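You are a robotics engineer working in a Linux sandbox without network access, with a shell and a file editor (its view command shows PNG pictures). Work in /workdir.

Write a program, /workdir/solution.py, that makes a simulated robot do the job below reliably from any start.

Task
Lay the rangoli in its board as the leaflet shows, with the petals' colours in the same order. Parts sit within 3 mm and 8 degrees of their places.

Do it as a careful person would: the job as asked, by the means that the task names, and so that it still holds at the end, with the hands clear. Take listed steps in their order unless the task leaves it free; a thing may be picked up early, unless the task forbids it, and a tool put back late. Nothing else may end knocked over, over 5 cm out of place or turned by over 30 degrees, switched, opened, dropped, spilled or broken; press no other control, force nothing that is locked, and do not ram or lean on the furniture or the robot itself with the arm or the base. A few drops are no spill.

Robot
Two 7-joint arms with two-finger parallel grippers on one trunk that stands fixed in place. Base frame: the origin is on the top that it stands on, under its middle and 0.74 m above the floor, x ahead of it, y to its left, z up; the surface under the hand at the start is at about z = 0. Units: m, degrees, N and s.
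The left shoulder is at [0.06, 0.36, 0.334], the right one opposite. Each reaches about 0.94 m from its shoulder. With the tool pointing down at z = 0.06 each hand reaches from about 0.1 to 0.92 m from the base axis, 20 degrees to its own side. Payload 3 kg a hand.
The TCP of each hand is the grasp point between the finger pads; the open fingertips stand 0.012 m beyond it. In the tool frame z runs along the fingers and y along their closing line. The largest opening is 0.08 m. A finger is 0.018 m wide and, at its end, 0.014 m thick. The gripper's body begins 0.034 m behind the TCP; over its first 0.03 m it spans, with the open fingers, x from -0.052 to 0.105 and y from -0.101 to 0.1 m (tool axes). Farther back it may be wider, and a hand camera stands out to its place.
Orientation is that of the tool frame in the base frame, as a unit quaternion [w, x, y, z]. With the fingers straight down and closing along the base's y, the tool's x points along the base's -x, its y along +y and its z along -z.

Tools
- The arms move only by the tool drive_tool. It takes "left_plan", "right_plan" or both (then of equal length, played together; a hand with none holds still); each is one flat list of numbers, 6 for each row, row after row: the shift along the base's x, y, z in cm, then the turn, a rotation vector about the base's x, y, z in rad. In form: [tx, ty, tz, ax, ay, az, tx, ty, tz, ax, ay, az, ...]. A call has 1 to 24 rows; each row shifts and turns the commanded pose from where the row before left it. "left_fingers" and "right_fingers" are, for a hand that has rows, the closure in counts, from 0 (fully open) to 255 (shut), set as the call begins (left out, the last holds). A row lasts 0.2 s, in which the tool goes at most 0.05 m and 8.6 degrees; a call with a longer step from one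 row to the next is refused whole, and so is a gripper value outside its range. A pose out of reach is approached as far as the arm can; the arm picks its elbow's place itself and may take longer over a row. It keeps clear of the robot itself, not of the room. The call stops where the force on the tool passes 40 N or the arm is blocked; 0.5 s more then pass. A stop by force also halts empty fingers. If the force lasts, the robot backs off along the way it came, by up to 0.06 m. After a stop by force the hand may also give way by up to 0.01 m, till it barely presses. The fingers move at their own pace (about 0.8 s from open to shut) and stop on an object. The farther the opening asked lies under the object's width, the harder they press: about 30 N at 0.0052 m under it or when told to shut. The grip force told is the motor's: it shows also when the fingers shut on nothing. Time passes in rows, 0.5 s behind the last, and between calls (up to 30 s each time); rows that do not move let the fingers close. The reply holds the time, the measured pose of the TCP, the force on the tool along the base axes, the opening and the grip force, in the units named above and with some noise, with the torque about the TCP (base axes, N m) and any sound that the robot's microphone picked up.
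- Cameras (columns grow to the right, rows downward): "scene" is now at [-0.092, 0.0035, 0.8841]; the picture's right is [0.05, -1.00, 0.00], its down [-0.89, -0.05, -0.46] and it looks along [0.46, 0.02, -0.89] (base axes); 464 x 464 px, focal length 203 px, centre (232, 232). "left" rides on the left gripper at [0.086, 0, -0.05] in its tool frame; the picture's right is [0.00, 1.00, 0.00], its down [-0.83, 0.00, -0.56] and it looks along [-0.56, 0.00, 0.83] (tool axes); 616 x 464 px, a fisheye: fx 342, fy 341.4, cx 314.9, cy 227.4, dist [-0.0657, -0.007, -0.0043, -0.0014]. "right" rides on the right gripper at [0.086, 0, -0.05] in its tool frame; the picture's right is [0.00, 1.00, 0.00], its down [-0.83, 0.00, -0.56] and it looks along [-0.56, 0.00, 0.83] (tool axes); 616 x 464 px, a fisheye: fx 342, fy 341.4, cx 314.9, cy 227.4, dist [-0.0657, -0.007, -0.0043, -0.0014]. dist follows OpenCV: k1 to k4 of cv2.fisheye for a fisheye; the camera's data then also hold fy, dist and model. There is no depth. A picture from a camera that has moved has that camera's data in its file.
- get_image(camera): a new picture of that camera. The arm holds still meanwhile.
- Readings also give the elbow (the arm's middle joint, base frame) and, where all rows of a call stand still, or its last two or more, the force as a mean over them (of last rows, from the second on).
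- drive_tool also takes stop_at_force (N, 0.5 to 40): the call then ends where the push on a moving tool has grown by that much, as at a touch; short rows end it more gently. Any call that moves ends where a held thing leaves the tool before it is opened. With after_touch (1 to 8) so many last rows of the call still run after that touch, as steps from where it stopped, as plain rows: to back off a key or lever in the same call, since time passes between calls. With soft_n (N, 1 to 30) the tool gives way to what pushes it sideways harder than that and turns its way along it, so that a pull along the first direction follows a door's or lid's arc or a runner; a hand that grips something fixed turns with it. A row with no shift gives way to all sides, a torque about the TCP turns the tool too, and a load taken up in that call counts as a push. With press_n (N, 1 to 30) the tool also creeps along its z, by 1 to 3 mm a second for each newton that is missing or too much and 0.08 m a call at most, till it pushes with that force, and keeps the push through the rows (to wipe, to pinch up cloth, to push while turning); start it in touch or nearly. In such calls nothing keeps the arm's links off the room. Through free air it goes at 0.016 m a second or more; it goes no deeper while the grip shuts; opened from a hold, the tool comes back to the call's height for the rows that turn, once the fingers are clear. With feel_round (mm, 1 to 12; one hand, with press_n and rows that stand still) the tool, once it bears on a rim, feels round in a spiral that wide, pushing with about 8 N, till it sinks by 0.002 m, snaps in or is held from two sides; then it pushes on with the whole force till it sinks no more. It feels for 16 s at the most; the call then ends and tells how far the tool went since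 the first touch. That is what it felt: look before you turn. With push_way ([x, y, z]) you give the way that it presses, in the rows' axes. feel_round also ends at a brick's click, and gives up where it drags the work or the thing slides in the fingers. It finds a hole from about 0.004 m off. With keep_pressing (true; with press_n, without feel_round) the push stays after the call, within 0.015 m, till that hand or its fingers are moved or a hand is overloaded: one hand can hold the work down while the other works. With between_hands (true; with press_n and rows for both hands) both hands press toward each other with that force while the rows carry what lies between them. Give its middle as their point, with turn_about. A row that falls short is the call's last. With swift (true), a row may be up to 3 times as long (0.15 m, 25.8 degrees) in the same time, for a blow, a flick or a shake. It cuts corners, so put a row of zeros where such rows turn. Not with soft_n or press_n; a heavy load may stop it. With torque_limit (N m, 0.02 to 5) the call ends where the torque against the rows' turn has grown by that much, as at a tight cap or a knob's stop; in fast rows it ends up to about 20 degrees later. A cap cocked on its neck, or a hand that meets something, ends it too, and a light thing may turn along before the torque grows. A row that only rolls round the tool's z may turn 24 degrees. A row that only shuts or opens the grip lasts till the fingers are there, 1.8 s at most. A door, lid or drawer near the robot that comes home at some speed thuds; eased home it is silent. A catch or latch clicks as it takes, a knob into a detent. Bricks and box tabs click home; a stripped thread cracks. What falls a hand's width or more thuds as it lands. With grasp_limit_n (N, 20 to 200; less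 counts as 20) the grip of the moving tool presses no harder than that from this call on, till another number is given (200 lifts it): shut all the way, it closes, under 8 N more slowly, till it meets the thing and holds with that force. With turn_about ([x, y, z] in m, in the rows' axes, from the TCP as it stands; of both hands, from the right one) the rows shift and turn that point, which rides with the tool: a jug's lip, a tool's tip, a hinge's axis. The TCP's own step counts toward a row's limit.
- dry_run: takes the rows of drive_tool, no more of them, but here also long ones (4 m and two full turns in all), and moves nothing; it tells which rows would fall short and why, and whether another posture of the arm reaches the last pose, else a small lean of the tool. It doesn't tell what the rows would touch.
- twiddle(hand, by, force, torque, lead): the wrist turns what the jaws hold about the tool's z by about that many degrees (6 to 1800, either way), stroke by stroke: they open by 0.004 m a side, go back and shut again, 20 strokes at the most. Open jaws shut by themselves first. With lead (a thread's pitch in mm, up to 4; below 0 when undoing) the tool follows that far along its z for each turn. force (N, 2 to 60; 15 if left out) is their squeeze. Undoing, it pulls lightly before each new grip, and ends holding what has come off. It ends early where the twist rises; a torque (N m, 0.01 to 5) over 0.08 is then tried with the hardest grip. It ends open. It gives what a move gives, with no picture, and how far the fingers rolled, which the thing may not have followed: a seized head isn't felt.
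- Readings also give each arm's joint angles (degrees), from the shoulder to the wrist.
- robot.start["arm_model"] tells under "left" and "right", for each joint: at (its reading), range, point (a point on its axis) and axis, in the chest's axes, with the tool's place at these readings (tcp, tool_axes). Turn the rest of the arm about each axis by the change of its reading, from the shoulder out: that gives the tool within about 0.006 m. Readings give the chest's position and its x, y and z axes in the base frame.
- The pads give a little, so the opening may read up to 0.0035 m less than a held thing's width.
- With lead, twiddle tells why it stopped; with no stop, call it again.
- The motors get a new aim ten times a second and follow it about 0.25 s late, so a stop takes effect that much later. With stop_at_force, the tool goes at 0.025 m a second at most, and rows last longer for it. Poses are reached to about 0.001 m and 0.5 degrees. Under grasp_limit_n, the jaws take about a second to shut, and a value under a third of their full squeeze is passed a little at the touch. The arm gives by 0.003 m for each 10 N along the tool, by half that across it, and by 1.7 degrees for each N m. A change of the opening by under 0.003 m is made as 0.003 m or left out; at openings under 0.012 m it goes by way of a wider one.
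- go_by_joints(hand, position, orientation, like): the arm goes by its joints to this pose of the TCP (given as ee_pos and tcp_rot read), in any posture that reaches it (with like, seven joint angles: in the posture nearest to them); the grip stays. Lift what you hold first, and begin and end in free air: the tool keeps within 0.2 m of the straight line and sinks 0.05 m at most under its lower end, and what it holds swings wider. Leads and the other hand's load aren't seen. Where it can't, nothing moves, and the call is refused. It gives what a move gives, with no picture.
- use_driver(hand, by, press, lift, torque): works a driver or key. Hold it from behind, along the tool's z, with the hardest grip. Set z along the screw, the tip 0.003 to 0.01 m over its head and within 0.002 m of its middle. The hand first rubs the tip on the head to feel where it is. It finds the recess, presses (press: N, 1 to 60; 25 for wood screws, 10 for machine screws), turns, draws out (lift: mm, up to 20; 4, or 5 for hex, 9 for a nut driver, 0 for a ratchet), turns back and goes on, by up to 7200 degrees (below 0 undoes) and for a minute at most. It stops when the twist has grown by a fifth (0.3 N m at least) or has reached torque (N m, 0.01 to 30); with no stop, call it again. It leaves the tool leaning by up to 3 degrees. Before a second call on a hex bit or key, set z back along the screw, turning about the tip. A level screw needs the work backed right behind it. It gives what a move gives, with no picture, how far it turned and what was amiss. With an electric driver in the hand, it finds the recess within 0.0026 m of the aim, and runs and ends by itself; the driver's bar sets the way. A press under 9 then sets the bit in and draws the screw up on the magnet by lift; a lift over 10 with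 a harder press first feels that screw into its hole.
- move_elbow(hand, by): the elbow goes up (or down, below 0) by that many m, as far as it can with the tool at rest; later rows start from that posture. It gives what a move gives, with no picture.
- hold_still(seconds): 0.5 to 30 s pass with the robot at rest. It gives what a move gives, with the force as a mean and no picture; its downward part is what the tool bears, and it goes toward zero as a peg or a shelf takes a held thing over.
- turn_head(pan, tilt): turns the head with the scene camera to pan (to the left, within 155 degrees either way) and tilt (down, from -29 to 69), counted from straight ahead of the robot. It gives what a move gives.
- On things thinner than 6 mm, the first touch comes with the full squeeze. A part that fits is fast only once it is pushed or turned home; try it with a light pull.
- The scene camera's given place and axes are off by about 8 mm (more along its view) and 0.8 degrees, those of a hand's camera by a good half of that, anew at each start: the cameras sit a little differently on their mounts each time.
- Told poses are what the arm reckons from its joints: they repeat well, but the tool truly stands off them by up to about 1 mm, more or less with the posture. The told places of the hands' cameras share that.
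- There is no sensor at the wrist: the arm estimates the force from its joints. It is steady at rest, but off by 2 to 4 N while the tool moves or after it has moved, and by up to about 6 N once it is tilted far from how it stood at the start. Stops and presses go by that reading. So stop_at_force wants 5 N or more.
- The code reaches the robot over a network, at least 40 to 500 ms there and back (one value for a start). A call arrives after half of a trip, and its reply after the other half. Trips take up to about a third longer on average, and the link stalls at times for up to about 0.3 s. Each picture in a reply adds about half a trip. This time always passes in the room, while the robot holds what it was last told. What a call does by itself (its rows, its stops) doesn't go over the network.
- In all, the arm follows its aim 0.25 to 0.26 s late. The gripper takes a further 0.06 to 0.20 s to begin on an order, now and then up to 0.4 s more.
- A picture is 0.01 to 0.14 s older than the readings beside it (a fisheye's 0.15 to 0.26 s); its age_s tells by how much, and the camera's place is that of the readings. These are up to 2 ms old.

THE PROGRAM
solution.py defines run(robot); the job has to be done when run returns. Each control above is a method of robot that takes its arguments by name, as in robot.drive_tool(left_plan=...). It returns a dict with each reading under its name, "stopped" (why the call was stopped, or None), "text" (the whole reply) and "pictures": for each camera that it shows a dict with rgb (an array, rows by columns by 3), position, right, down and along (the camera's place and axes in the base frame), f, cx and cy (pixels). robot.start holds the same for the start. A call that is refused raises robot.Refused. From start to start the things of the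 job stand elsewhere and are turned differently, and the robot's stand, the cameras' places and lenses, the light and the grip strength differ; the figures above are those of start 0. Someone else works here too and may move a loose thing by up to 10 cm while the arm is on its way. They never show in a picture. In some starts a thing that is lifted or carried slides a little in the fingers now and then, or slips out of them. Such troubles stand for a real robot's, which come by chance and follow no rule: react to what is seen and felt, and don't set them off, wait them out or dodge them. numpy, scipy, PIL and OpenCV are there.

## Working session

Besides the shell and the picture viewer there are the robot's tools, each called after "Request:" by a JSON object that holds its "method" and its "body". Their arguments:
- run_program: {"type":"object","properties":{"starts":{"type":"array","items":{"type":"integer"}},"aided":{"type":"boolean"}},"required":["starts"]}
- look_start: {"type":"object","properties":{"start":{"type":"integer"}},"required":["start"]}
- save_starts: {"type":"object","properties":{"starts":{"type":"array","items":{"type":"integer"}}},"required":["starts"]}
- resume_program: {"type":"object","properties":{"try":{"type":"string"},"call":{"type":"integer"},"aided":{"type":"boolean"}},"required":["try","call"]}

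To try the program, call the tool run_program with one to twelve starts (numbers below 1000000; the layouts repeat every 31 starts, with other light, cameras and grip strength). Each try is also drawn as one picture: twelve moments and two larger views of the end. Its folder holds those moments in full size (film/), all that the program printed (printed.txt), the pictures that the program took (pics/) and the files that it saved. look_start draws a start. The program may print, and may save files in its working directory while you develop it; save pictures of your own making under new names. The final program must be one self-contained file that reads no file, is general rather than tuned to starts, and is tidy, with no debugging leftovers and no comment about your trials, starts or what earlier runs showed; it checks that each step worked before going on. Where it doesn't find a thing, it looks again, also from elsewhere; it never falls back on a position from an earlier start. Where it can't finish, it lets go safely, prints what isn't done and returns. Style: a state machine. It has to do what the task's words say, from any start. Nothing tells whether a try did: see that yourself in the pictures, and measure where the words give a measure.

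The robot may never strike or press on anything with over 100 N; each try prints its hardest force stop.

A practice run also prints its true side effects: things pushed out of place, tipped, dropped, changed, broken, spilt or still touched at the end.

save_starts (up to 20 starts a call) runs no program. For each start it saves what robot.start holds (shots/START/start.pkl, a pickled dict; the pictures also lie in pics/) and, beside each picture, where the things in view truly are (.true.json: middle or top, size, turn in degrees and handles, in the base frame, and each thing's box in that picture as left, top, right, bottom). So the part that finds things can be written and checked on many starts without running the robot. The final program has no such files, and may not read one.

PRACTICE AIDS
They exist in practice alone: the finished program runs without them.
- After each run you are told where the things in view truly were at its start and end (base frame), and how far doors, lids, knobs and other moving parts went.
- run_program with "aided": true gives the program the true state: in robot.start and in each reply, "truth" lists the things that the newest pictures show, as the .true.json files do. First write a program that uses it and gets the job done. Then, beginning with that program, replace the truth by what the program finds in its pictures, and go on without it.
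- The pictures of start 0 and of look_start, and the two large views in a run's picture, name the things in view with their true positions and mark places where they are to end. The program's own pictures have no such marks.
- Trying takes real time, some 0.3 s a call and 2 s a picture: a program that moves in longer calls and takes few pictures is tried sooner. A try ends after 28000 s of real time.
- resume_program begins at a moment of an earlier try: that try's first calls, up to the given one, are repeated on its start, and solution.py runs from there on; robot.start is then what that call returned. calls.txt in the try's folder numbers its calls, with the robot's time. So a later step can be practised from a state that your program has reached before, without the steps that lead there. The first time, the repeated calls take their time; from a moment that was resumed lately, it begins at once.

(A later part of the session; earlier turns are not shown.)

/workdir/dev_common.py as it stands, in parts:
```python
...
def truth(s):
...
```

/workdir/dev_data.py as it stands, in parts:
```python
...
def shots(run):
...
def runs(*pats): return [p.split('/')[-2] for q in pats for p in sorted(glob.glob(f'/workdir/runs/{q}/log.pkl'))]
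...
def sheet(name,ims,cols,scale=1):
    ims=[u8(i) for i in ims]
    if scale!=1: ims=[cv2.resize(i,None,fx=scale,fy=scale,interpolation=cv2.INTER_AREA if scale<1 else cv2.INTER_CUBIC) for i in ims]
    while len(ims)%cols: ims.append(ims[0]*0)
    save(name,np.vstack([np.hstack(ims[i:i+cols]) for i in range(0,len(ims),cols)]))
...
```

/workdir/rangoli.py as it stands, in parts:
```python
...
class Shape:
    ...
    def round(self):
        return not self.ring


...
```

```bash
cd /workdir && cat src/e_planner.py
```

```text
# ---------------------------------------------------------------- planning

CARRY_HEIGHT = 0.10         # of the tool, over the table and over the board
LOOK_ABOVE = 0.05           # the last look at a part is taken this far above its grip
TRAVEL_GAP = 0.012          # kept on top of the margins while the arm goes by its joints
PARKED = np.array([28.0, -22.0, -82.0, 112.0, -22.0, 70.0, -45.0])


@dataclass(eq=False)
class Grip:
    on_part: np.ndarray     # the tool in the part's frame
    width: float
    cost: float


@dataclass(eq=False)
class Reach:
    """A tool pose at the table, with the postures that stand above it and can go down to it."""
    grip: Grip
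    tool: np.ndarray
    top: np.ndarray
    opening: float
    joints: np.ndarray
    costs: np.ndarray


@dataclass(eq=False)
class Errand:
    """A part, the hand and grip that take it, and where it goes: a slot or a free spot."""
    part: Part
    hand: str
    pick: Reach
    pick_joints: np.ndarray
    goal: np.ndarray
    slot: Slot
    cost: float


def grip_at(shape, x, yaw, tilt, bare, width, cost):
    drop = FINGERTIP * np.cos(np.radians(tilt)) + FINGER_HALF_WIDTH * abs(np.sin(np.radians(tilt)))
    place = pose(x=x, z=bare + drop * (1 - 0.004 * abs(tilt) * (shape is not LIGHT)))
    return Grip(place @ pose(yaw=yaw, pitch=tilt) @ DOWNWARD, width, cost + abs(tilt) / 9)


def laying_grips(shape):
    """Groups of grips that serve to lay a part; a round part may change its grip within a group."""
    if shape.round:
        return [[grip_at(shape, 0, yaw, tilt, shape.bare, shape.width, 0) for yaw in range(0, 360, 15)]
                for tilt in ((0,) if shape is LIGHT else (0, 15, -15))]
    return [[grip_at(shape, shape.waist + 0.002, yaw, tilt, shape.bare, shape.width, 0)]
            for tilt in (0, 15, -15) for yaw in (0, 180)]


def shifting_grips(shape):
    """Groups of grips that serve to move a part out of a tight place."""
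    groups = []
    for tilt in (0, -15, 15, -28, 30, 45):
        for offset in (0, -0.005, 0.005):
            cost = abs(offset) * 200
            if shape.round:
                grips = [grip_at(shape, 0, yaw, tilt, 0.005, shape.width, cost) for yaw in range(0, 360, 10)]
                for grip in grips:
                    grip.on_part[:2, 3] += offset * np.array([grip.on_part[1, 1], -grip.on_part[0, 1]])
                groups.append(grips)
                continue
            for flip in (0, 180):
                groups += [[grip_at(shape, shape.waist + offset, flip + skew, tilt, 0.005, shape.width + 0.002,
                                    cost + abs(skew) / 10)] for skew in (0, -12, 12, -24, 24)]
                if not offset:
                    groups += [[grip_at(shape, 0, flip + 90 + skew, tilt, 0.005, shape.length, 2.5 + abs(skew) / 5)]
                               for skew in (0, -10, 10)]
    return sorted(groups, key=lambda group: group[0].cost)


class Planner:
    def __init__(self, world, joints_of):
        self.world = world
        self.joints_of = joints_of
        self.failed = []            # hand, tool pose and posture that the robot could not take
        self.random = np.random.default_rng(0)

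    def free_postures(self, hand, tool, other_joints=PARKED):
        joints = postures(hand, tool)
        for failed_hand, failed_tool, failed_joints in self.failed:
            if failed_hand == hand and apart(failed_tool, tool) < 0.01 and np.abs(failed_tool - tool)[:3, :3].max() < 0.1:
                joints = joints[joint_distance(joints, failed_joints) > 0.4]
        joints = joints[np.argsort(awkwardness(joints))[:60]]
        return joints[self.world.arm_gap(hand, joints, other_joints) > 0]

    def reach(self, hand, grip, tool, above, plays, without):
        """How the hand gets down to a tool pose, with the first finger play that has room; or None."""
        if np.linalg.norm(tool[:2, 3] - SHOULDER[hand][:2]) > 0.93:
            return None
        column = np.array([tool, raised(tool, 0.012), raised(tool, above - 0.02)])
        for play in plays:
            opening = min(grip.width + 2 * play, FULL_OPENING)
            gap = self.world.hand_gap(column, hand_balls(opening), without).min()
            if gap >= 0:
                break
        else:
            return None
        low = self.free_postures(hand, tool)
        if not len(low):
            return None
        aside = np.vstack([np.zeros(3), circle(TRAVEL_GAP + 0.001, 0, 12)])
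        tops = pose(*aside.T) @ raised(tool, above)
        top = tops[np.minimum(self.world.hand_gap(tops, hand_balls(opening), without), TRAVEL_GAP).argmax()]
        high = self.free_postures(hand, top)
        if not len(high):
            return None
        step = joint_distance(high[:, None], low[None])
        costs = awkwardness(high) + (awkwardness(low) + 4 * step + 1e3 * (step > 0.3)).min(1)
        best = np.argsort(costs)[:8]
        best = best[costs[best] < 1e3]
        tight = 150 * (plays[0] - play)
        return Reach(grip, tool, top, opening, high[best], costs[best] / 2 + tight) if len(best) else None

    def pick_reach(self, hand, part, grip, without=()):
        return self.reach(hand, grip, part.frame @ grip.on_part, LOOK_ABOVE, (0.009, 0.006, 0.004, 0.0025),
                          (part, *without))

    def place_reach(self, hand, part, grip, goal):
        tool = goal @ grip.on_part
        beneath = [other for other in self.world.parts if other.shape is DISH and apart(other.frame, goal) < 0.01]
        return self.reach(hand, grip, tool, self.hover_above(part, tool), (0.004, 0.002), (part, *beneath))

    @staticmethod
    def hover_above(part, tool):
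        return max(CARRY_HEIGHT - tool[2, 3], 0.06)

    def errands(self, part, hand, groups, goals):
        """For each group of grips and each goal (pose, slot), the cheapest errand if there is one."""
        for group in groups:
            picks = [reach for grip in group if (reach := self.pick_reach(hand, part, grip))]
            if not picks:
                continue
            for goal, slot in goals:
                best = None
                for place in filter(None, (self.place_reach(hand, part, grip, goal) for grip in group)):
                    for pick in picks:
                        costs = (pick.costs + 0.3 * joint_distance(pick.joints, self.joints_of(hand))
                                 + (place.costs + joint_distance(pick.joints[:, None], place.joints[None])).min(1))
                        if best is None or costs.min() + pick.grip.cost < best.cost:
                            best = Errand(part, hand, pick, pick.joints[costs.argmin()], goal, slot,
                                          costs.min() + pick.grip.cost)
                if best:
                    yield best

    def laying(self, part, slots, working_hand):
        """The best errand that takes the part straight to one of the slots, or None."""
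        goals = [(self.world.board @ slot.on_board, slot) for slot in slots if slot.takes(part)]
        best = None
        for group in laying_grips(part.shape):
            for hand in HANDS:
                change = 0.8 * (hand != working_hand)
                if best is None or best.cost > group[0].cost + change:
                    for errand in self.errands(part, hand, [group], goals):
                        errand.cost += change
                        if best is None or errand.cost < best.cost:
                            best = errand
        return best

    def shifting(self, part, slots, spots):
        """An errand that takes the part to a free spot from which it can be laid, or None."""
        verdicts = {}

        def can_be_laid(goal):
            key = goal.round(3).tobytes()
            if key not in verdicts:
                frame, part.frame = part.frame, goal
                verdicts[key] = not slots or self.laying(part, slots, None) is not None
                part.frame = frame
            return verdicts[key]

        layers = [hand for hand in HANDS if any(
            self.place_reach(hand, part, grip, self.world.board @ slot.on_board)
            for slot in slots if slot.takes(part) for group in laying_grips(part.shape) for grip in group)]
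        if slots and not layers:
            return None
        options = []
        for group in shifting_grips(part.shape):
            if options and min(errand.cost for errand in options) < group[0].cost + 3:
                break
            for hand in HANDS:
                if not any(self.pick_reach(hand, part, grip) for grip in group):
                    continue
                for spot in self.spots_for(part, spots, hand, layers or [hand]):
                    turns = (0,) if part.shape.round else (0, 45, -45, 90, -90)
                    goals = [(pose(*spot, yaw=yaw_of(part.frame) + turn), None) for turn in turns]
                    errands = sorted(self.errands(part, hand, [group], goals), key=lambda errand: errand.cost)
                    errand = next((errand for errand in errands if can_be_laid(errand.goal)), None)
                    if errand:
                        options.append(errand)
                        break
        return min(options, key=lambda errand: errand.cost, default=None)

    def spots_for(self, part, spots, hand, next_hands):
        """A few bare spots with room for the fingers, near the part and at an easy distance from the arms."""
        points = np.column_stack([spots, np.full(len(spots), 0.012)])
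        posts = [post for other in self.world.parts if other is not part for post in other.posts()]
        posts.append((*self.world.board[:2, 3], BOARD_RADIUS - 0.005, 1))
        room = np.minimum(to_posts(points, posts), self.world.to_tall(points) - 0.06)
        to_arm = {name: np.linalg.norm(spots - SHOULDER[name][:2], axis=1) for name in HANDS}
        strain = {name: 4 * np.clip(np.abs(to_arm[name] - 0.52) - 0.17, 0, None) for name in HANDS}
        cost = (np.linalg.norm(spots - part.frame[:2, 3], axis=1) + 8 * np.clip(0.075 - room, 0, None)
                + strain[hand] + 2 * np.min([strain[name] for name in next_hands], 0)
                + 6 * np.clip(0.27 - np.minimum(*to_arm.values()), 0, None))
        usable = (room > part.shape.length / 2 + 0.018) & (to_trunk(points) > 0.14)
        chosen = []
        for spot in spots[usable][np.argsort(cost[usable])]:
            if len(chosen) < 5 and all(np.linalg.norm(spot - other) > 0.08 for other in chosen):
                chosen.append(spot)
        return chosen

    def viewpoint(self, hand, target, distance, yaws, tilts):
        """The best posture whose camera has the target in the clear middle of its picture, or None."""
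        best, best_cost = None, np.inf
        for rank, tilt in enumerate(tilts):
            for yaw in yaws:
                tool = pose(*target, yaw=yaw, pitch=tilt) @ DOWNWARD @ pose(*-(CAMERA_ON_TOOL + distance * SIGHT_LINE))
                if self.world.hand_gap(tool, hand_balls(FULL_OPENING)) > 0.02:
                    joints = self.free_postures(hand, tool)
                    costs = awkwardness(joints) + joint_distance(joints, self.joints_of(hand)) + 0.4 * rank
                    if len(joints) and costs.min() < best_cost:
                        best, best_cost = joints[costs.argmin()], costs.min()
        return best

    def lookouts(self, hand, height):
        """Easy postures all round an arm's column from which its camera looks down."""
        found = []
        for azimuth, radius in grid(np.arange(-110, 111, 22), (0.3, 0.42, 0.56)):
            for yaw, tilt in ((180, 25), (180, 0), (0, 0), (90, 10), (-90, 10)):
                tool = (pose(*SHOULDER[hand][:2], yaw=azimuth) @ pose(x=radius, z=height, yaw=yaw, pitch=tilt)
                        @ DOWNWARD @ pose(*-CAMERA_ON_TOOL))
                if tool[0, 3] > -0.05 and abs(tool[1, 3]) < 0.8 and self.world.hand_gap(tool, hand_balls(FULL_OPENING)) > 0.02:
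                    found += [joints for joints in self.free_postures(hand, tool)[:1] if awkwardness(joints) < 1.2]
        return found

    def route(self, hand, goal, opening, load=None, without=()):
        """Postures from the present one to the goal, with free straight ways in joint space between them.

        load: balls of a held part in the tool frame. It is carried low and level where that can be done.
        """
        start, other = self.joints_of(hand), self.joints_of(OTHER[hand])
        balls = hand_balls(opening) if load is None else np.vstack([hand_balls(opening), load])
        ends = tool_pose(hand, np.array([start, goal]))

        def slack(joints):
            return np.stack([self.world.arm_gap(hand, joints, other),
                             self.world.hand_gap(tool_pose(hand, joints), balls, without) - TRAVEL_GAP], -1)

        allowed = np.minimum(slack(np.array([start, goal])).min(0) - 0.001, 0)

        def free(joints):
            return (slack(joints) >= allowed).all(-1)

        def way(first, second):
            return np.linspace(first, second, int(np.abs(second - first).max() / 2) + 3)

        direct = way(start, goal)
        if free(direct).all() and (load is None or tool_pose(hand, direct)[:, 2, 3].max() < ends[:, 2, 3].max() + 0.04):
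            return [goal]
        for spread in (0, 18, 40):
            nodes = self.waypoints(hand, start, goal, spread)
            nodes = np.vstack([start, goal, nodes[free(nodes)]])
            lengths = joint_distance(nodes[:, None], nodes[None])
            costs = lengths + 0.1
            if load is not None:
                tool = tool_pose(hand, nodes)
                burden = 8 * np.clip(tool[:, 2, 3] - CARRY_HEIGHT, 0, None) + 3 * (1 + tool[:, 2, 2])
                costs += lengths * (burden[:, None] + burden[None] + lengths)
            path = self.shortest_path(nodes, costs, lambda i, j: (slack(way(nodes[i], nodes[j])) - allowed).min(-1))
            if path:
                return list(nodes[path[1:]])
        return None

    @staticmethod
    def shortest_path(nodes, costs, slack_along):
        """From node 0 to node 1. Ways are tried only when they lie on the best path that is left."""
        checked, spans = set(), nodes[None] - nodes[:, None]
        for _ in range(200):
            before = dijkstra(costs, indices=1, return_predecessors=True)[1]
            if before[0] < 0:
                break
            path = [0]
            while path[-1] != 1:
                path.append(before[path[-1]])
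            for i, j in zip(path, path[1:]):
                slack = np.zeros(1) if (i, j) in checked else slack_along(i, j)
                if slack.min() < 0:
                    blocked = (nodes[i] + spans[i, j] * slack.argmin() / (len(slack) - 1) - nodes)[:, None]
                    share = np.clip((blocked * spans).sum(-1) / ((spans ** 2).sum(-1) + 1e-9), 0, 1)
                    costs[joint_distance(share[..., None] * spans, blocked) < -0.7 * slack.min()] = 0
                    costs[i, j] = costs[j, i] = 0
                    break
                checked.add((i, j))
            else:
                return path
        return None

    def waypoints(self, hand, start, goal, spread):
        """Postures near the straight way between two others: swung round the column, raised, or scattered."""
        column = SHOULDER[hand][:2]
        ends = tool_pose(hand, np.array([start, goal]))[:, :3, 3]
        offsets = ends[:, :2] - column
        polar = np.column_stack([np.linalg.norm(offsets, axis=1), np.arctan2(offsets[:, 1], offsets[:, 0]), ends[:, 2]])
        nodes = []
        for share in np.linspace(0, 1, 7):
            between = start + share * (goal - start)
            tool = tool_pose(hand, between)
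            radius, azimuth, height = polar[0] + share * (polar[1] - polar[0])
            for out, up in grid((0, -0.1, 0.05, 0.15), (0, 0.04, 0.12, 0.28)):
                tool[:3, 3] = *(column + (radius + out) * np.array([np.cos(azimuth), np.sin(azimuth)])), height + up
                joints = postures(hand, tool)
                if len(joints):
                    nodes.append(joints[joint_distance(joints, between).argmin()])
        if spread:
            nodes += list(np.linspace(start, goal, 250) + self.random.normal(0, spread, (250, 7)))
        return np.clip(np.reshape(nodes, (-1, 7)), JOINT_LOW, JOINT_HIGH)
```

```bash
cd /workdir && cat src/g_arms.py solution.py dev_data.py dev_common.py dev_log.py
```

```text
# ---------------------------------------------------------------- driving the robot

ROW_TIME, MOST_ROWS = 0.2, 24
TOUCH_FORCE = 8.0


class Arms:
    """The robot's controls in terms of poses, with its last readings."""

    def __init__(self, robot):
        self.robot, self.reading = robot, robot.start
        self.aim = {hand: self.tool(hand) for hand in HANDS}

    def joints(self, hand):
        return np.array(self.reading[f"{hand}_joint angles"], float)

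    def tool(self, hand):
        w, x, y, z = self.reading[f"{hand}_tcp_rot"]
        return join(np.array(self.reading[f"{hand}_ee_pos"], float), Rotation.from_quat([x, y, z, w]).as_matrix())

    def width(self, hand):
        return self.reading[f"{hand}_width"]

    def rows(self, hand, legs):
        """Rows that lead from the present aim through the legs, each a pose and a speed."""
        rows, last = [], self.aim[hand]
        for target, speed in legs:
            shift = target[:3, 3] - last[:3, 3]
            turn = Rotation.from_matrix(target[:3, :3] @ last[:3, :3].T).as_rotvec()
            count = int(max(np.linalg.norm(shift) / (speed * ROW_TIME), np.degrees(np.linalg.norm(turn)) / 7)) + 1
            rows += [np.r_[shift * 100, turn] / count] * count
            last = target
        return np.array(rows)

    def in_reach(self, hand, *targets):
        rows = self.rows(hand, [(target, 0.2) for target in targets])[:MOST_ROWS]
        return "fall short" not in self.robot.dry_run(**{f"{hand}_plan": rows.ravel().tolist()})["text"]

    def drive(self, hand, *legs, feeling=False, opening=None):
        """Moves along straight legs. Returns whether the hand went all the way."""
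        rows, extras = self.rows(hand, legs), {}
        if feeling:
            extras["stop_at_force"] = TOUCH_FORCE
        if opening is not None:
            extras[f"{hand}_fingers"] = round(255 * (1 - min(opening / FULL_OPENING, 1)))
        for first in range(0, len(rows), MOST_ROWS):
            plan = rows[first:first + MOST_ROWS].ravel().tolist()
            self.reading = self.robot.drive_tool(**{f"{hand}_plan": plan}, **extras)
            if self.reading["stopped"]:
                break
        arrived = not self.reading["stopped"] and np.linalg.norm((self.tool(hand) - legs[-1][0])[:3, 3]) < 0.004
        self.aim[hand] = legs[-1][0] if arrived else self.tool(hand)
        return arrived

    def fingers(self, hand, opening):
        self.drive(hand, (self.aim[hand], 1), opening=opening)

    def swing(self, hand, goal, splits=3):
        """Goes straight through joint space, in pieces short enough for the controller to take them so."""
        way = np.linspace(self.joints(hand), goal, 13)
        places = tool_pose(hand, way)[:, :3, 3]
        sinks = places[:, 2].min() < places[[0, -1], 2].min() - 0.006
        bulges = np.linalg.norm(places - np.linspace(places[0], places[-1], 13), axis=1).max() > 0.13
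        middle = way[places[:, 2].argmin() if sinks else 6]
        if (sinks or bulges) and splits:
            return self.swing(hand, middle, splits - 1) and self.swing(hand, goal, splits - 1)
        target = tool_pose(hand, goal)
        x, y, z, w = Rotation.from_matrix(target[:3, :3]).as_quat().tolist()
        try:
            self.reading = self.robot.go_by_joints(hand=hand, position=target[:3, 3].tolist(),
                                                   orientation=[w, x, y, z], like=goal.tolist())
        except self.robot.Refused:
            long = splits and np.abs(goal - way[0]).max() > 25
            return bool(long) and self.swing(hand, middle, splits - 1) and self.swing(hand, goal, splits - 1)
        arrived = not self.reading["stopped"] and np.linalg.norm((self.tool(hand) - target)[:3, 3]) < 0.006
        self.aim[hand] = target if arrived else self.tool(hand)
        return arrived

    def view(self, camera):
        """A picture taken after the arm has come to rest."""
        time.sleep(0.35)
        picture = self.robot.get_image(camera=camera)["pictures"][camera]
        return View(picture, camera, self.tool(camera), self.width(camera)) if camera in HANDS else View(picture)


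import sys; sys.path.insert(0,'/workdir')
from dev_plan import *
from dev_log import Logged
def run(robot):
    R=Logged(robot); import contextlib
    with open('out.txt','w') as f, contextlib.redirect_stdout(f):
        try: work(R)
        finally: R.save()
def things(R):
    T=R.truth
    return T['things'] if isinstance(T,dict) else T
def work(R):
    leaf=world_from(things(R)).leaflet; A=Arms(R); w=World(); P=Planner(w,A.joints); t0=time.time()
    def go(h,q,load=None,without=()):
        r=P.route(h,q,A.width(h),load,without)
        if r is None: print('   NO ROUTE'); return False
        return all(A.swing(h,x) for x in r)
    for h in HANDS:
        T=A.aim[h].copy(); T[2,3]=max(T[2,3],.36); A.drive(h,(T,.2)); go(h,PARKED)
    R.tag='scene'; A.view('scene'); w2=world_from(things(R)); w.board,w.leaflet,w.parts,w.strangers=w2.board,leaf,w2.parts,np.array([[.68,w2.board[1,3]+.53,.055,.085]])
    w.unknown_below=.09
    cells=grid(np.arange(.03,.7,.03),np.arange(-.84,.85,.03),[.01]); cells=cells[np.linalg.norm(cells[:,:2]-w.board[:2,3],axis=1)<.62]
    cells=cells[(to_trunk(cells)>.02)&(w.to_leaflet(cells)>.02)]; unseen=np.ones(len(cells),bool)
    def snap(h,tag):
        R.tag=tag; v=A.view(h); unseen[v.sees(cells,w)&(v.scale(cells)>700)]=False
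        for p in parts_from(things(R)):
            if not any(apart(p.frame,q.frame)<.01 for q in w.parts) and tag=='survey': w.parts.append(p)
        return v
    for h in HANDS:
        B=w.board[:3,3]; az=np.degrees(np.arctan2(*(B-SHOULDER[h])[1::-1]))
        for d,yaw,tilts,off in ((.34,180,(25,10),0),(.25,90,(5,20),-.03),(.22,-20,(0,15),-.05)):
            q=P.viewpoint(h,B+[off,0,0],d,az+MIRROR[h]*yaw+np.array([0,30,-30]),tilts)
            if q is not None and go(h,q): v=snap(h,'board')
            else: print('no board view',h,d)
        if h=='right':
            q=P.viewpoint(h,carry(w.leaflet,np.array([[.025,-.135,.066]]))[0],.22,yaw_of(w.leaflet)+np.array([0,25,-25]),(-20,-5))
            if q is not None and go(h,q): snap(h,'leaflet')
        L=P.lookouts(h,.33); mount=np.linalg.inv(v.tool)@v.frame
        cover=[]
        for q in L:
            f=tool_pose(h,q)@mount; cover.append(v.sees(cells,w,f)&(np.linalg.norm(cells-f[:3,3],axis=1)<.48))
        cover=np.array(cover); mine=(cells[:,1]*-MIRROR[h]>0) if h=='left' else np.ones(len(cells),bool)
        while True:
            g=(cover&unseen&mine).sum(1); k=np.argmax(g/(1+.3*joint_distance(np.array(L),A.joints(h))))
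            if g[k]<8: break
            if go(h,L[k]): snap(h,'survey')
            cover[k]=False
        print(h,'lookouts',len(L),'unseen',unseen.sum(),len(cells),round(time.time()-t0))
        if h=='left': go(h,PARKED)
    print('parts',len(w.parts)); w.unknown_below=0; S=slots_std(); hand='right'
    spots=grid(np.arange(.15,.62,.02),np.arange(-.5,.5,.02))
    def find(part,near):
        c=[p for p in parts_from(things(R)) if (p.shape,p.colour)==(part.shape,part.colour)]
        return min(c,key=lambda p:apart(p.frame,near)) if c else None
    for sh in LAYING_ORDER:
      for n in range(12):
        todo=[p for p in w.parts if p.shape is sh and not any(x.part is p for x in S)]
        if not todo: break
        es=[e for p in todo if (e:=P.laying(p,S,hand))] or [e for p in todo if (e:=P.shifting(p,S,spots))]
        if not es: print('STUCK'); break
        e=min(es,key=lambda e:e.cost); part=e.part; G=e.pick.grip
        if e.hand!=hand: go(hand,PARKED)
        h=hand=e.hand
        print(len(R.log)-1,part,part.frame[:2,3],h,e.slot,'tilt',round(180-lean_of(e.pick.tool)),e.pick_joints.round(),round(time.time()-t0))
        if not go(h,e.pick_joints): P.failed.append((h,e.pick.tool,e.pick_joints)); continue
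        snap(h,'pick'); p=find(part,part.frame)
        if p is None or apart(p.frame,part.frame)>.005:
            print('   moved'); snap('right' if 0 else h,'pick'); R.tag='x'; A.view('scene'); p=find(part,part.frame); part.frame=p.frame; continue
        T=e.pick.tool; top=A.aim[h]
        if not A.in_reach(h,T): P.failed.append((h,T,e.pick_joints)); continue
        if not A.drive(h,(raised(T,.03),.025),(raised(T,.016),.025),(T,.015),feeling=True,opening=e.pick.opening): print('   descent',A.tool(h)[:3,3]-T[:3,3])
        A.fingers(h,0); wd=A.width(h); err=(A.tool(h)-T)[:3,3]*1000; jl=A.joints(h)
        A.drive(h,(raised(T,.03),.1),(top,.12))
        if A.width(h)<.01: print('   LOST at lift'); snap(h,'lost'); A.fingers(h,.07); R.tag='x'; A.view('scene'); part.frame=find(part,part.frame).frame; continue
        GG=[Grip(pose(yaw=y)@G.on_part,G.width,0) for y in (range(0,360,15) if sh.round else (0,))]
        opts=[(c+joint_distance(j,A.joints(h)),j,r) for g in GG if (r:=P.place_reach(h,part,g,e.goal)) for c,j in zip(r.costs,r.joints)]
        _,q,r=min(opts,key=lambda o:o[0])
        b=part.balls(); b[:,:3]=carry(np.linalg.inv(G.on_part),b[:,:3])
        ok=go(h,q,b,(part,))
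        if A.width(h)<.01: print('   LOST'); snap(h,'lost'); A.fingers(h,.07); R.tag='x'; A.view('scene'); part.frame=find(part,part.frame).frame; continue
        if not ok: print('   carry failed'); return
        snap(h,'hover'); top=A.aim[h]; T=r.tool
        p=find(part,A.tool(h)); exp=A.tool(h)@np.linalg.inv(r.grip.on_part); off=(p.frame-exp)[:3,3]*1000
        if not A.in_reach(h,T): print('   place out of reach')
        A.drive(h,(raised(T,.04),.12),(raised(T,.012),.12)); e1=(A.tool(h)-raised(T,.012))[:3,3]*1000
        ok=A.drive(h,(raised(T,.007),.02),(T,.006),feeling=True); e2=(A.tool(h)-T)[:3,3]*1000; F=A.reading[h+'_contact_force']
        A.fingers(h,A.width(h)+.008); A.drive(h,(raised(A.aim[h],.035),.08),(top,.15)); snap(h,'placed'); p=find(part,e.goal)
        print('   w',wd,'err',err.round(1),'inhand',off.round(1),round(wrap(yaw_of(p.frame)-yaw_of(exp))),'down',ok,e1.round(1),e2.round(1),F,'end',((p.frame-e.goal)[:3,3]*1000).round(1),round(wrap(yaw_of(p.frame)-yaw_of(e.goal))))
        part.frame=p.frame
        if e.slot: e.slot.part=part
    for d in (.3,.22):
        q=P.viewpoint(hand,w.board[:3,3],d,range(0,360,30),(25,10)); go(hand,q); A.fingers(hand,.08); snap(hand,'final')
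    go(hand,PARKED); print('clock',A.reading['clock'],round(time.time()-t0))
import pickle,glob,sys
from dev_plan import *
from dev_common import save
def shots(run):
    L=pickle.load(open(f'/workdir/runs/{run}/log.pkl','rb')); last=L[0][2]; out=[]
    for i,(n,kw,r) in enumerate(L):
        if n=='get_image':
            c=kw['camera']; p=r['pictures'][c]
            if c in HANDS:
                w,x,y,z=last[c+'_tcp_rot']; T=join(np.array(last[c+'_ee_pos']),Rotation.from_quat([x,y,z,w]).as_matrix())
                v=View(p,c,T,last[c+'_width'])
            else: v=View(p)
            v.tag=r.get('tag'); t=r.get('truth'); v.truth=(t['things'] if isinstance(t,dict) else t) or []; v.i=i; v.run=run; v.width=last.get(c+'_width'); out.append(v)
        if isinstance(r,dict) and 'left_ee_pos' in r: last=r
    return out
def runs(*pats): return [p.split('/')[-2] for q in pats for p in sorted(glob.glob(f'/workdir/runs/{q}/log.pkl'))]
def u8(a): return np.clip(a,0,255).astype(np.uint8)
def sheet(name,ims,cols,scale=1):
    ims=[u8(i) for i in ims]
    if scale!=1: ims=[cv2.resize(i,None,fx=scale,fy=scale,interpolation=cv2.INTER_AREA if scale<1 else cv2.INTER_CUBIC) for i in ims]
    while len(ims)%cols: ims.append(ims[0]*0)
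    save(name,np.vstack([np.hstack(ims[i:i+cols]) for i in range(0,len(ims),cols)]))
def draw(im,v,P,col=(0,255,0),r=1):
    for p in v.project(np.asarray(P)).reshape(-1,2):
        if abs(p).max()<3000: cv2.circle(im,(int(round(p[0]*8)),int(round(p[1]*8))),int(r*8),col,-1,cv2.LINE_AA,3)
import pickle, json, numpy as np, cv2
def load(s):
    return pickle.load(open(f'/workdir/shots/{s}/start.pkl','rb'))
def truth(s):
    th={}
    out=[]
    for c in ('scene','left','right'):
        for t in json.load(open(f'/workdir/shots/{s}/pics/000_{c}.true.json'))['things']:
            k=(t['name'],tuple(t['centre']))
            if k not in th:
                th[k]=1; out.append(t)
    return out
def save(name,rgb):
    cv2.imwrite('/workdir/pics/'+name,cv2.cvtColor(np.ascontiguousarray(rgb),cv2.COLOR_RGB2BGR))
def project(cam,P):
    P=np.asarray(P,float)
    d=P-np.asarray(cam['position'])
    x=d@np.asarray(cam['right']); y=d@np.asarray(cam['down']); z=d@np.asarray(cam['along'])
    if cam.get('model')=='fisheye':
        r=np.hypot(x,y); th=np.arctan2(r,z); k=cam['dist']; t2=th*th
        td=th*(1+t2*(k[0]+t2*(k[1]+t2*(k[2]+t2*k[3]))))
        s=td/np.maximum(r,1e-9)
        s=np.where(th<1.35,s,1e4)
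        return np.stack([cam['cx']+cam['f']*x*s,cam['cy']+cam['fy']*y*s],-1)
    return np.stack([cam['cx']+cam['f']*x/z,cam['cy']+cam['f']*y/z],-1)
def rect(cam,o,u,v,nu,nv):
    U,V=np.meshgrid(np.arange(nu),np.arange(nv))
    P=np.asarray(o)+U[...,None]*np.asarray(u)+V[...,None]*np.asarray(v)
    uv=project(cam,P).astype(np.float32)
    return cv2.remap(cam['rgb'],uv[...,0],uv[...,1],cv2.INTER_CUBIC)
import pickle,time,numpy as np
class Logged:
    """records every call and reply"""
    def __init__(s,robot,verbose=True):
        s._r=robot; s.start=robot.start; s.Refused=robot.Refused; s.log=[('start',{},robot.start)]; s.truth=robot.start.get('truth'); s.verbose=verbose; s.tag=None
    def __getattr__(s,name):
        f=getattr(s._r,name)
        def call(**kw):
            try: r=f(**kw)
            except s.Refused as e:
                s.log.append((name,kw,('refused',str(e)))); print('   REFUSED',name,kw.get('hand'),np.round(kw.get('position',0),3),np.round(kw.get('like',0)),str(e)[:200]); raise
            if r.get('truth'): s.truth=r['truth']
            r=dict(r); r['tag']=s.tag
            s.log.append((name,kw,r))
            if r.get('stopped'): print('   STOPPED',name,r['stopped'])
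            if name=='dry_run' and 'short' in r['text']: print('   DRY',r['text'][:300])
            if name=='go_by_joints':
                d=np.abs(np.array(r[kw['hand']+'_joint angles'])-kw['like']).max()
                if d>8: print('   posture off by',round(d),np.round(kw['like']),r[kw['hand']+'_joint angles'])
            return r
        return call
    def save(s): pickle.dump(s.log,open('log.pkl','wb'))
```

```bash
cd /workdir && cat dev_plan.py && cat dev_ba.py && cat dev_shape2.py && ls pics | head -80
```

```text
import sys,time
from dev_common import truth,load
from rangoli import *
np.set_printoptions(precision=3,suppress=True,linewidth=200)
def parts_from(T):
    out=[]
    for t in T:
        n=t['name']; c=t['centre']
        if 'petal' in n: sh=LARGE if 'large' in n else SMALL; col=n.split()[1]
        elif 'dish' in n: sh,col=DISH,'red'
        elif 'light' in n: sh,col=LIGHT,'white'
        else: continue
        out.append(Part(sh,col,pose(c[0],c[1],t['foot_top_z'][0],yaw=t['yaw'])))
    return out
def world_from(T):
    w=World(); w.unknown_below=0
    for t in T:
        c=t['centre']
        if t['name']=='rangoli board': w.board=pose(c[0],c[1],0,yaw=wrap(t['yaw']+30,60))
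        if t['name']=='leaflet': w.leaflet=pose(c[0],c[1],0,yaw=wrap(t['yaw']+90,180))@pose(x=-LEAFLET_DEPTH/2)
        if 'mug' in t['name']: w.strangers=np.array([[c[0],c[1],.06,.085]])
    w.parts=parts_from(T); return w
def slots_std():
    S=[Slot(DISH,'red',pose(z=BOARD_TOP)),Slot(LIGHT,'white',pose(z=BOARD_TOP+DISH_FLOOR))]
    for k in range(6): S.append(Slot(SMALL,['green','yellow'][k%2],pose(yaw=-30-60*k)@pose(x=SMALL.ring,z=BOARD_TOP)))
    for k in range(6): S.append(Slot(LARGE,['orange','pink','blue'][k%3],pose(yaw=-60*k)@pose(x=LARGE.ring,z=BOARD_TOP)))
    return S
if __name__=='__main__':
  print(tool_pose('right',PARKED))
  for s in map(int,sys.argv[1:]):
    w=world_from(truth(s)); S=slots_std(); J={h:PARKED.copy() for h in HANDS}; P=Planner(w,lambda h:J[h]); hand='right'
    spots=grid(np.arange(.15,.62,.02),np.arange(-.6,.6,.02)); log=[]; t0=time.time()
    for sh in LAYING_ORDER:
        while True:
            todo=[p for p in w.parts if p.shape is sh and not any(x.part is p for x in S)]
            if not todo: break
            es=[e for p in todo if (e:=P.laying(p,S,hand))]
            if not es:
                es=[e for p in todo if (e:=P.shifting(p,S,spots))]
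            if not es:
                print('  STUCK',[(str(p),p.frame[:2,3],round(yaw_of(p.frame))) for p in todo]); w.parts=[p for p in w.parts if p not in todo]; break
            e=min(es,key=lambda e:e.cost)
            if e.hand!=hand: J[hand]=PARKED.copy()
            hand=e.hand
            r1=P.route(hand,e.pick_joints,e.pick.opening); J[hand]=e.pick_joints
            if e.part.shape.round: G=[Grip(pose(yaw=y)@e.pick.grip.on_part,e.pick.grip.width,0) for y in range(0,360,15)]
            else: G=[e.pick.grip]
            R=[r for g in G if (r:=P.place_reach(hand,e.part,g,e.goal))]
            q=min(((c+joint_distance(j,J[hand]),tuple(j)) for r in R for c,j in zip(r.costs,r.joints)))[1]; q=np.array(q)
            b=e.part.balls(); b[:,:3]=carry(np.linalg.inv(e.pick.grip.on_part),b[:,:3])
            r2=P.route(hand,q,e.pick.grip.width,b,(e.part,))
            zmax=0
            if r2:
                for a,b2 in zip([J[hand]]+r2,r2): zmax=max(zmax,tool_pose(hand,np.linspace(a,b2,10))[:,2,3].max())
            J[hand]=q
            tilt=round(180-lean_of(e.pick.tool))
            if not e.slot or not r1 or not r2 or e.cost>5 or zmax>.16: print('   ',e.part,e.part.frame[:2,3],hand,'slot' if e.slot else e.goal[:2,3],'tilt',tilt,'cost %.1f'%e.cost,e.pick_joints.round(),r1 and len(r1),r2 and len(r2),'zmax %.2f'%zmax)
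            log.append(hand[0].upper() if e.slot else hand[0])
            e.part.frame=e.goal
            if e.slot: e.slot.part=e.part
    print(s,''.join(log),round(time.time()-t0,1),flush=True)
from dev_common import *
from scipy.optimize import least_squares
from scipy.spatial.transform import Rotation as Rot
np.set_printoptions(precision=3,suppress=True,linewidth=160)
def dots(p):
    r1,r2,r3,da=p
    out=[]
    for k in range(6):
        for r,a in [(r1,0),(r2,0)]+[(r3,j*da) for j in (-3,-2,-1,1,2,3)]:
            t=np.radians(k*60+a); out.append([r*np.cos(t),r*np.sin(t),0])
    return np.array(out)
def blobs(rgb):
    g=rgb[...,1].astype(np.float32)
    g=cv2.GaussianBlur(g,(0,0),0.7)
    bg=cv2.morphologyEx(g,cv2.MORPH_OPEN,cv2.getStructuringElement(cv2.MORPH_ELLIPSE,(13,13)))
    th=g-bg
    n,lab,st,cen=cv2.connectedComponentsWithStats((th>25).astype(np.uint8))
    out=[]
    for i in range(1,n):
        x,y,w,h,a=st[i]
        if a>150 or max(w,h)>15 or a<2: continue
        sl=np.s_[max(y-2,0):y+h+2,max(x-2,0):x+w+2]
        t=th[sl]; wgt=np.clip(t-0.3*t.max(),0,0.4*t.max()); Y,X=np.mgrid[sl][:,:t.shape[0],:t.shape[1]]
        out.append([(X*wgt).sum()/wgt.sum(),(Y*wgt).sum()/wgt.sum()])
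    return np.array(out)
def adj(c,x,intr=None):
    R=np.array([c['right'],c['down'],c['along']]).T
    U,_,V=np.linalg.svd(R); R=U@V
    R2=R@Rot.from_rotvec(np.radians(x[3:6])).as_matrix()
    c=dict(c); c['position']=c['position']+R@x[:3]/1000; c['right'],c['down'],c['along']=R2.T
    if intr is not None:
        c['f']=c['f']*(1+intr[0]/100); c['fy']=c['fy']*(1+intr[0]/100); c['cx']+=intr[1]; c['cy']+=intr[2]
        c['dist']=c['dist']+np.array([intr[3]/100,0,0,0])
    return c
def world(D,b):
    return Rot.from_euler('z',b[3],degrees=True).apply(D)+np.array(b[:3])/1000
if __name__=='__main__':
  L=pickle.load(open('runs/004_start0/log.pkl','rb'))
  C=[r['pictures'][h] for h,r,_ in L][:9]
  Bs=[blobs(c['rgb']) for c in C]
  x=np.zeros(6); b=np.array([365,-65,18,-95.]); dp=np.array([.102,.140,.144,5.8]); intr=np.zeros(4)
  def match(thr,per=None):
    M=[]
    for i,(c,B) in enumerate(zip(C,Bs)):
        cc=adj(c,x,intr)
        uv=project(cc,world(dots(dp),b))
        d=np.linalg.norm(uv[:,None]-B[None],axis=2); j=d.argmin(1); ok=d.min(1)<thr
        M.append((np.where(ok)[0],B[j[ok]]))
    return M
  for thr in (7,5,3,2.5):
    M=match(thr)
    def res(p):
        W=world(dots(dp),p[6:10])
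        return np.concatenate([(project(adj(c,p[:6]),W[i])-uv).ravel() for c,(i,uv) in zip(C,M)])
    s=least_squares(res,np.r_[x,b],loss='soft_l1'); x=s.x[:6]; b=s.x[6:]
    print(thr,[len(m[0]) for m in M],x,b,np.std(s.fun))
  for fi in (0,1):
    def res(p):
        W=world(dots(p[:4]*[1,1,0,1]+[0,0,dp[2],0]),b)
        return np.concatenate([(project(adj(c,p[8+6*k:14+6*k],p[4:8]*fi),W[i])-uv).ravel() for k,(c,(i,uv)) in enumerate(zip(C,M))])
    s=least_squares(res,np.r_[dp,intr,np.tile(x,len(C))],loss='soft_l1',f_scale=0.3,x_scale='jac')
    print(s.x[:8]*[1000,1000,1000,1,1,1,1,1],np.std(s.fun),np.median(np.abs(s.fun))); print(s.x[8:].reshape(-1,6))
    def res(p):
        W=world(dots(p[10:14]),p[6:10])
        return np.concatenate([(project(adj(c,p[:6],p[14:18]*fi),W[i])-uv).ravel() for c,(i,uv) in zip(C,M)])
    s=least_squares(res,np.r_[x,b,dp,intr],loss='soft_l1',x_scale='jac')
    print('joint',s.x[:10],s.x[10:14]*[1000,1000,1000,1],s.x[14:],np.std(s.fun))
from dev_shape import *
from scipy.ndimage import map_coordinates, gaussian_filter1d
def tear(t,x0,a,b,m,c=0):
    return np.stack([x0+a*np.cos(t),b*np.sin(t)*np.abs(np.sin(t/2))**m*(1+c*np.cos(t))],-1)
def to3(xy,z,pose):
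    a=np.radians(pose[2]); R=np.array([[np.cos(a),-np.sin(a)],[np.sin(a),np.cos(a)]])
    return np.concatenate([xy@R.T+pose[:2],np.full(xy.shape[:-1]+(1,),z)],-1)/1000
def samp(img,uv): return map_coordinates(img,[uv[...,1],uv[...,0]],order=1,mode='nearest')
def measure(cam,img,f,t,reach,mode):
    P=f(t); uv=project(cam,P); tg=project(cam,f(t+1e-3))-uv; n=np.stack([tg[:,1],-tg[:,0]],-1); n/=np.linalg.norm(n,axis=1)[:,None]
    cen=uv.mean(0); n*=np.sign(((uv-cen)*n).sum())
    sc=cam['f']/np.linalg.norm(P-cam['position'],axis=1)/1000
    s=np.linspace(-1,1,61)[None]*reach*sc[:,None]
    pr=samp(img,uv[:,None]+s[...,None]*n[:,None])
    if mode=='ridge':
        pr=gaussian_filter1d(pr,2,axis=1); w=np.clip(pr-(pr.max(1)*.6+np.maximum(pr[:,:15].min(1),pr[:,-15:].min(1))*.4)[:,None],0,None)
    else:
        g=gaussian_filter1d(pr,2,axis=1,order=1)*(-1 if mode=='fall' else 1); w=np.clip(g-.6*g.max(1)[:,None],0,None)
    off=(w*s).sum(1)/(w.sum(1)+1e-9)
    return uv+off[:,None]*n,n
def fit(views,chan,model,p,reach,mode,t,sel=None,free=None,it=(1,.7,.6)):
    p=np.array(p,float); free=np.arange(len(p)) if free is None else np.array(free)
    for k in it:
        obs=[]
        for c in views:
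            tt=t if sel is None else t[sel(c,model(p,t),p,t)]
            obs.append((c,tt,*measure(c,chan(c['rgb'].astype(np.float32)),lambda u:model(p,u),tt,reach*k,mode)))
        def res(q):
            pp=p.copy(); pp[free]=q
            return np.concatenate([((project(c,model(pp,tt))-uv)*n).sum(1) for c,tt,uv,n in obs])
        s=least_squares(res,p[free],loss='soft_l1',f_scale=.3,x_scale='jac'); p[free]=s.x
    return p,np.median(np.abs(s.fun))
white=lambda im:im.min(2)
t=np.linspace(.35,2*np.pi-.35,70)
def facing(c,P,p,t,sign=1):
    tg=np.gradient(P,axis=0); n=np.stack([tg[:,1],-tg[:,0]],-1); n/=np.linalg.norm(n,axis=1)[:,None]
    d=c['position']-P; return sign*(n*d[:,:2]).sum(1)/d[:,2]>0.15
if __name__=='__main__':
  for k,p0 in (('large',[337,205,-101,20.5,29.3,20,1,0]),('small',[438,-357,-117,20.5,16,10.5,1,0])):
    vs=V[k][1:6] if k=='large' else V[k][1:6]
    mod=lambda p,t:to3(tear(t,0,*p[4:8]),p[3],p[:3])
    p,e=fit(vs,white,mod,p0,2.6,'ridge',t,free=range(7)); print(k,'outline',p,e)
    for v in vs:
        q,e=fit([v],white,mod,p,2.2,'ridge',t,free=range(4)); print('     ',q[:4]-p[:4],e)
    sat=lambda im:(im.max(2)-im.min(2))/(im.max(2)+10)
    body=lambda q,t:to3(tear(t,*q[1:5]),q[0],p[:3])
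    q0=[1,0,33.5,24.7,1] if k=='large' else [1,1,21,15.6,1]
    q,e=fit(vs,sat,body,q0,2.5,'fall',t,sel=facing,free=[1,2,3,4]); print('   foot',q,e, 'half width',tear(t,*q[1:5])[:,1].max(),'at',tear(t,*q[1:5])[tear(t,*q[1:5])[:,1].argmax(),0])
    q0[0]=18
    q,e=fit(vs[-1:],sat,body,q0,2.5,'fall',t,free=[1,2,3,4]); print('   top view',q,e, 'half width',tear(t,*q[1:5])[:,1].max())
  L4=pickle.load(open('runs/004_start0/log.pkl','rb')); c7=adj(L4[7][1]['pictures']['right'],X)
  green=lambda im:im[...,1]
  for k,ang,p0 in (('large',30,[18,104,35.5,26.3,1]),('small',0,[18,58,23,17,1])):
    out=[]
    for i in range(6):
        mod=lambda p,t:to3(tear(t,*p[1:5]),p[0],[BP[0],BP[1],BP[3]+ang+60*i])
        p,e=fit(V['board']+[c7],green,mod,p0,2.5,'rise',t,sel=lambda *a:facing(*a,sign=-1),free=[1,2,3,4]); out.append(p); 
    print(k,'pocket foot',np.mean(out,0),np.std(out,0),'half width',tear(t,*np.mean(out,0)[1:])[:,1].max())
  circ=lambda p,t:to3(np.stack([np.cos(t),np.sin(t)],-1)*p[3],p[2],[p[0],p[1],0])
  tc=np.linspace(0,2*np.pi,60)
  print('centre pocket',fit(V['board']+[c7],green,circ,[BP[0],BP[1],18,27],2.5,'rise',tc,sel=lambda *a:facing(*a,sign=-1),free=[0,1,3]))
  print('light top',fit(V['light'],white,circ,[511,-306,16,18.3],2,'fall',tc,sel=lambda *a:~facing(*a)))
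  print('light foot',fit(V['light'][:3],white,circ,[511,-306,0,18.3],2,'fall',tc,sel=facing))
c0.png
c1.png
c2.png
c3.png
hands0.png
hands1.png
leaf.png
scenes0.png
scenes1.png
scenes2.png
scenes3.png
```

```bash
cd /workdir && python -c "
from dev_data import *
V=shots('011_start4')
print([(v.i,v.tag,v.hand) for v in V][:30])
for t in V[0].truth[:20]: print({k:(np.round(x,3).tolist() if not isinstance(x,(str,dict)) else x) for k,x in t.items() if k!='box'})
S=[shots(r)[0].raw for r in runs('011*')]
sheet('a.png',S,3)
"
```

```text
[(6, 'scene', None), (9, 'board', 'left'), (11, 'board', 'left'), (13, 'board', 'left'), (15, 'survey', 'left'), (17, 'survey', 'left'), (22, 'board', 'right'), (24, 'board', 'right'), (26, 'board', 'right'), (28, 'leaflet', 'right'), (30, 'survey', 'right'), (32, 'pick', 'right'), (33, 'pick', 'right'), (34, 'x', None), (37, 'pick', 'right'), (45, 'hover', 'right'), (51, 'placed', 'right'), (67, 'pick', 'left'), (73, 'hover', 'left'), (79, 'placed', 'left'), (85, 'pick', 'right'), (93, 'hover', 'right'), (99, 'placed', 'right'), (101, 'pick', 'right'), (107, 'hover', 'right'), (113, 'placed', 'right'), (119, 'pick', 'left'), (127, 'hover', 'left'), (133, 'placed', 'left'), (139, 'pick', 'right')]
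{'name': 'rangoli board', 'centre': [0.324, -0.114, 0.012], 'size': [0.304, 0.304, 0.023], 'yaw': -89.0, 'tilt': 0, 'foot_top_z': [0.0, 0.023]}
{'name': 'small yellow petal', 'centre': [0.327, -0.374, 0.01], 'size': [0.042, 0.024, 0.02], 'yaw': -133.0, 'tilt': 0, 'foot_top_z': [0.0, 0.02]}
{'name': 'small green petal', 'centre': [0.473, -0.467, 0.01], 'size': [0.042, 0.024, 0.02], 'yaw': 128.0, 'tilt': 0, 'foot_top_z': [0.0, 0.02]}
{'name': 'small yellow petal', 'centre': [0.237, -0.435, 0.01], 'size': [0.042, 0.024, 0.02], 'yaw': -9.0, 'tilt': 0, 'foot_top_z': [0.0, 0.02]}
{'name': 'small green petal', 'centre': [0.135, -0.484, 0.01], 'size': [0.042, 0.024, 0.02], 'yaw': -97.0, 'tilt': 0, 'foot_top_z': [0.0, 0.02]}
{'name': 'small yellow petal', 'centre': [0.363, -0.313, 0.01], 'size': [0.042, 0.024, 0.02], 'yaw': -160.0, 'tilt': 0, 'foot_top_z': [0.0, 0.02]}
{'name': 'small green petal', 'centre': [0.417, -0.403, 0.01], 'size': [0.042, 0.024, 0.02], 'yaw': 32.0, 'tilt': 0, 'foot_top_z': [0.0, 0.02]}
{'name': 'large pink petal', 'centre': [0.356, 0.105, 0.01], 'size': [0.067, 0.038, 0.02], 'yaw': -40.0, 'tilt': 0, 'foot_top_z': [0.0, 0.02]}
{'name': 'large orange petal', 'centre': [0.269, 0.169, 0.01], 'size': [0.067, 0.038, 0.02], 'yaw': 121.0, 'tilt': 0, 'foot_top_z': [0.0, 0.02]}
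{'name': 'large blue petal', 'centre': [0.161, 0.148, 0.01], 'size': [0.067, 0.038, 0.02], 'yaw': 50.0, 'tilt': 0, 'foot_top_z': [0.0, 0.02]}
{'name': 'large pink petal', 'centre': [0.464, 0.319, 0.01], 'size': [0.067, 0.038, 0.02], 'yaw': 161.0, 'tilt': 0, 'foot_top_z': [0.0, 0.02]}
{'name': 'large orange petal', 'centre': [0.244, 0.281, 0.01], 'size': [0.067, 0.038, 0.02], 'yaw': -149.0, 'tilt': 0, 'foot_top_z': [0.0, 0.02]}
{'name': 'large blue petal', 'centre': [0.545, 0.2, 0.01], 'size': [0.067, 0.038, 0.02], 'yaw': -34.0, 'tilt': 0, 'foot_top_z': [0.0, 0.02]}
{'name': 'lamp dish', 'centre': [0.46, -0.334, 0.01], 'size': [0.052, 0.052, 0.02], 'yaw': -99.0, 'tilt': 0, 'foot_top_z': [0.0, 0.02]}
{'name': 'tea light', 'centre': [0.123, -0.25, 0.017], 'size': [0.037, 0.037, 0.033], 'yaw': -113.0, 'tilt': 0, 'foot_top_z': [0.0, 0.033]}
```

View /workdir/pics/a.png

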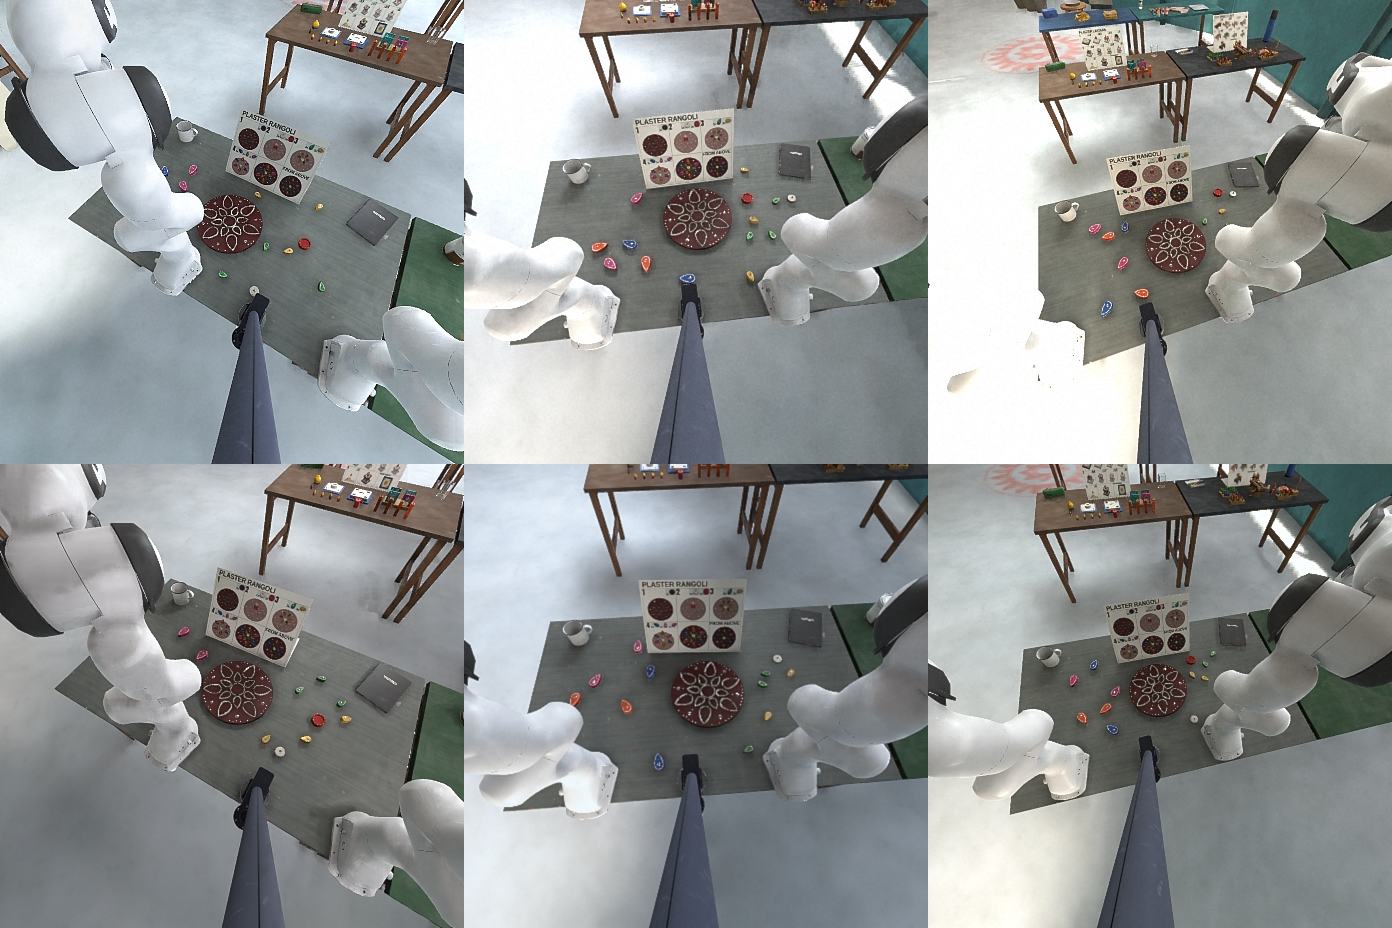

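```bash
cd /workdir && python -c "
from dev_data import *
V=shots('011_start4')
sheet('b.png',[v.raw for v in V if v.tag in ('board','survey','leaflet')][:9],3,.85)
"
```

```text
(no output)
```

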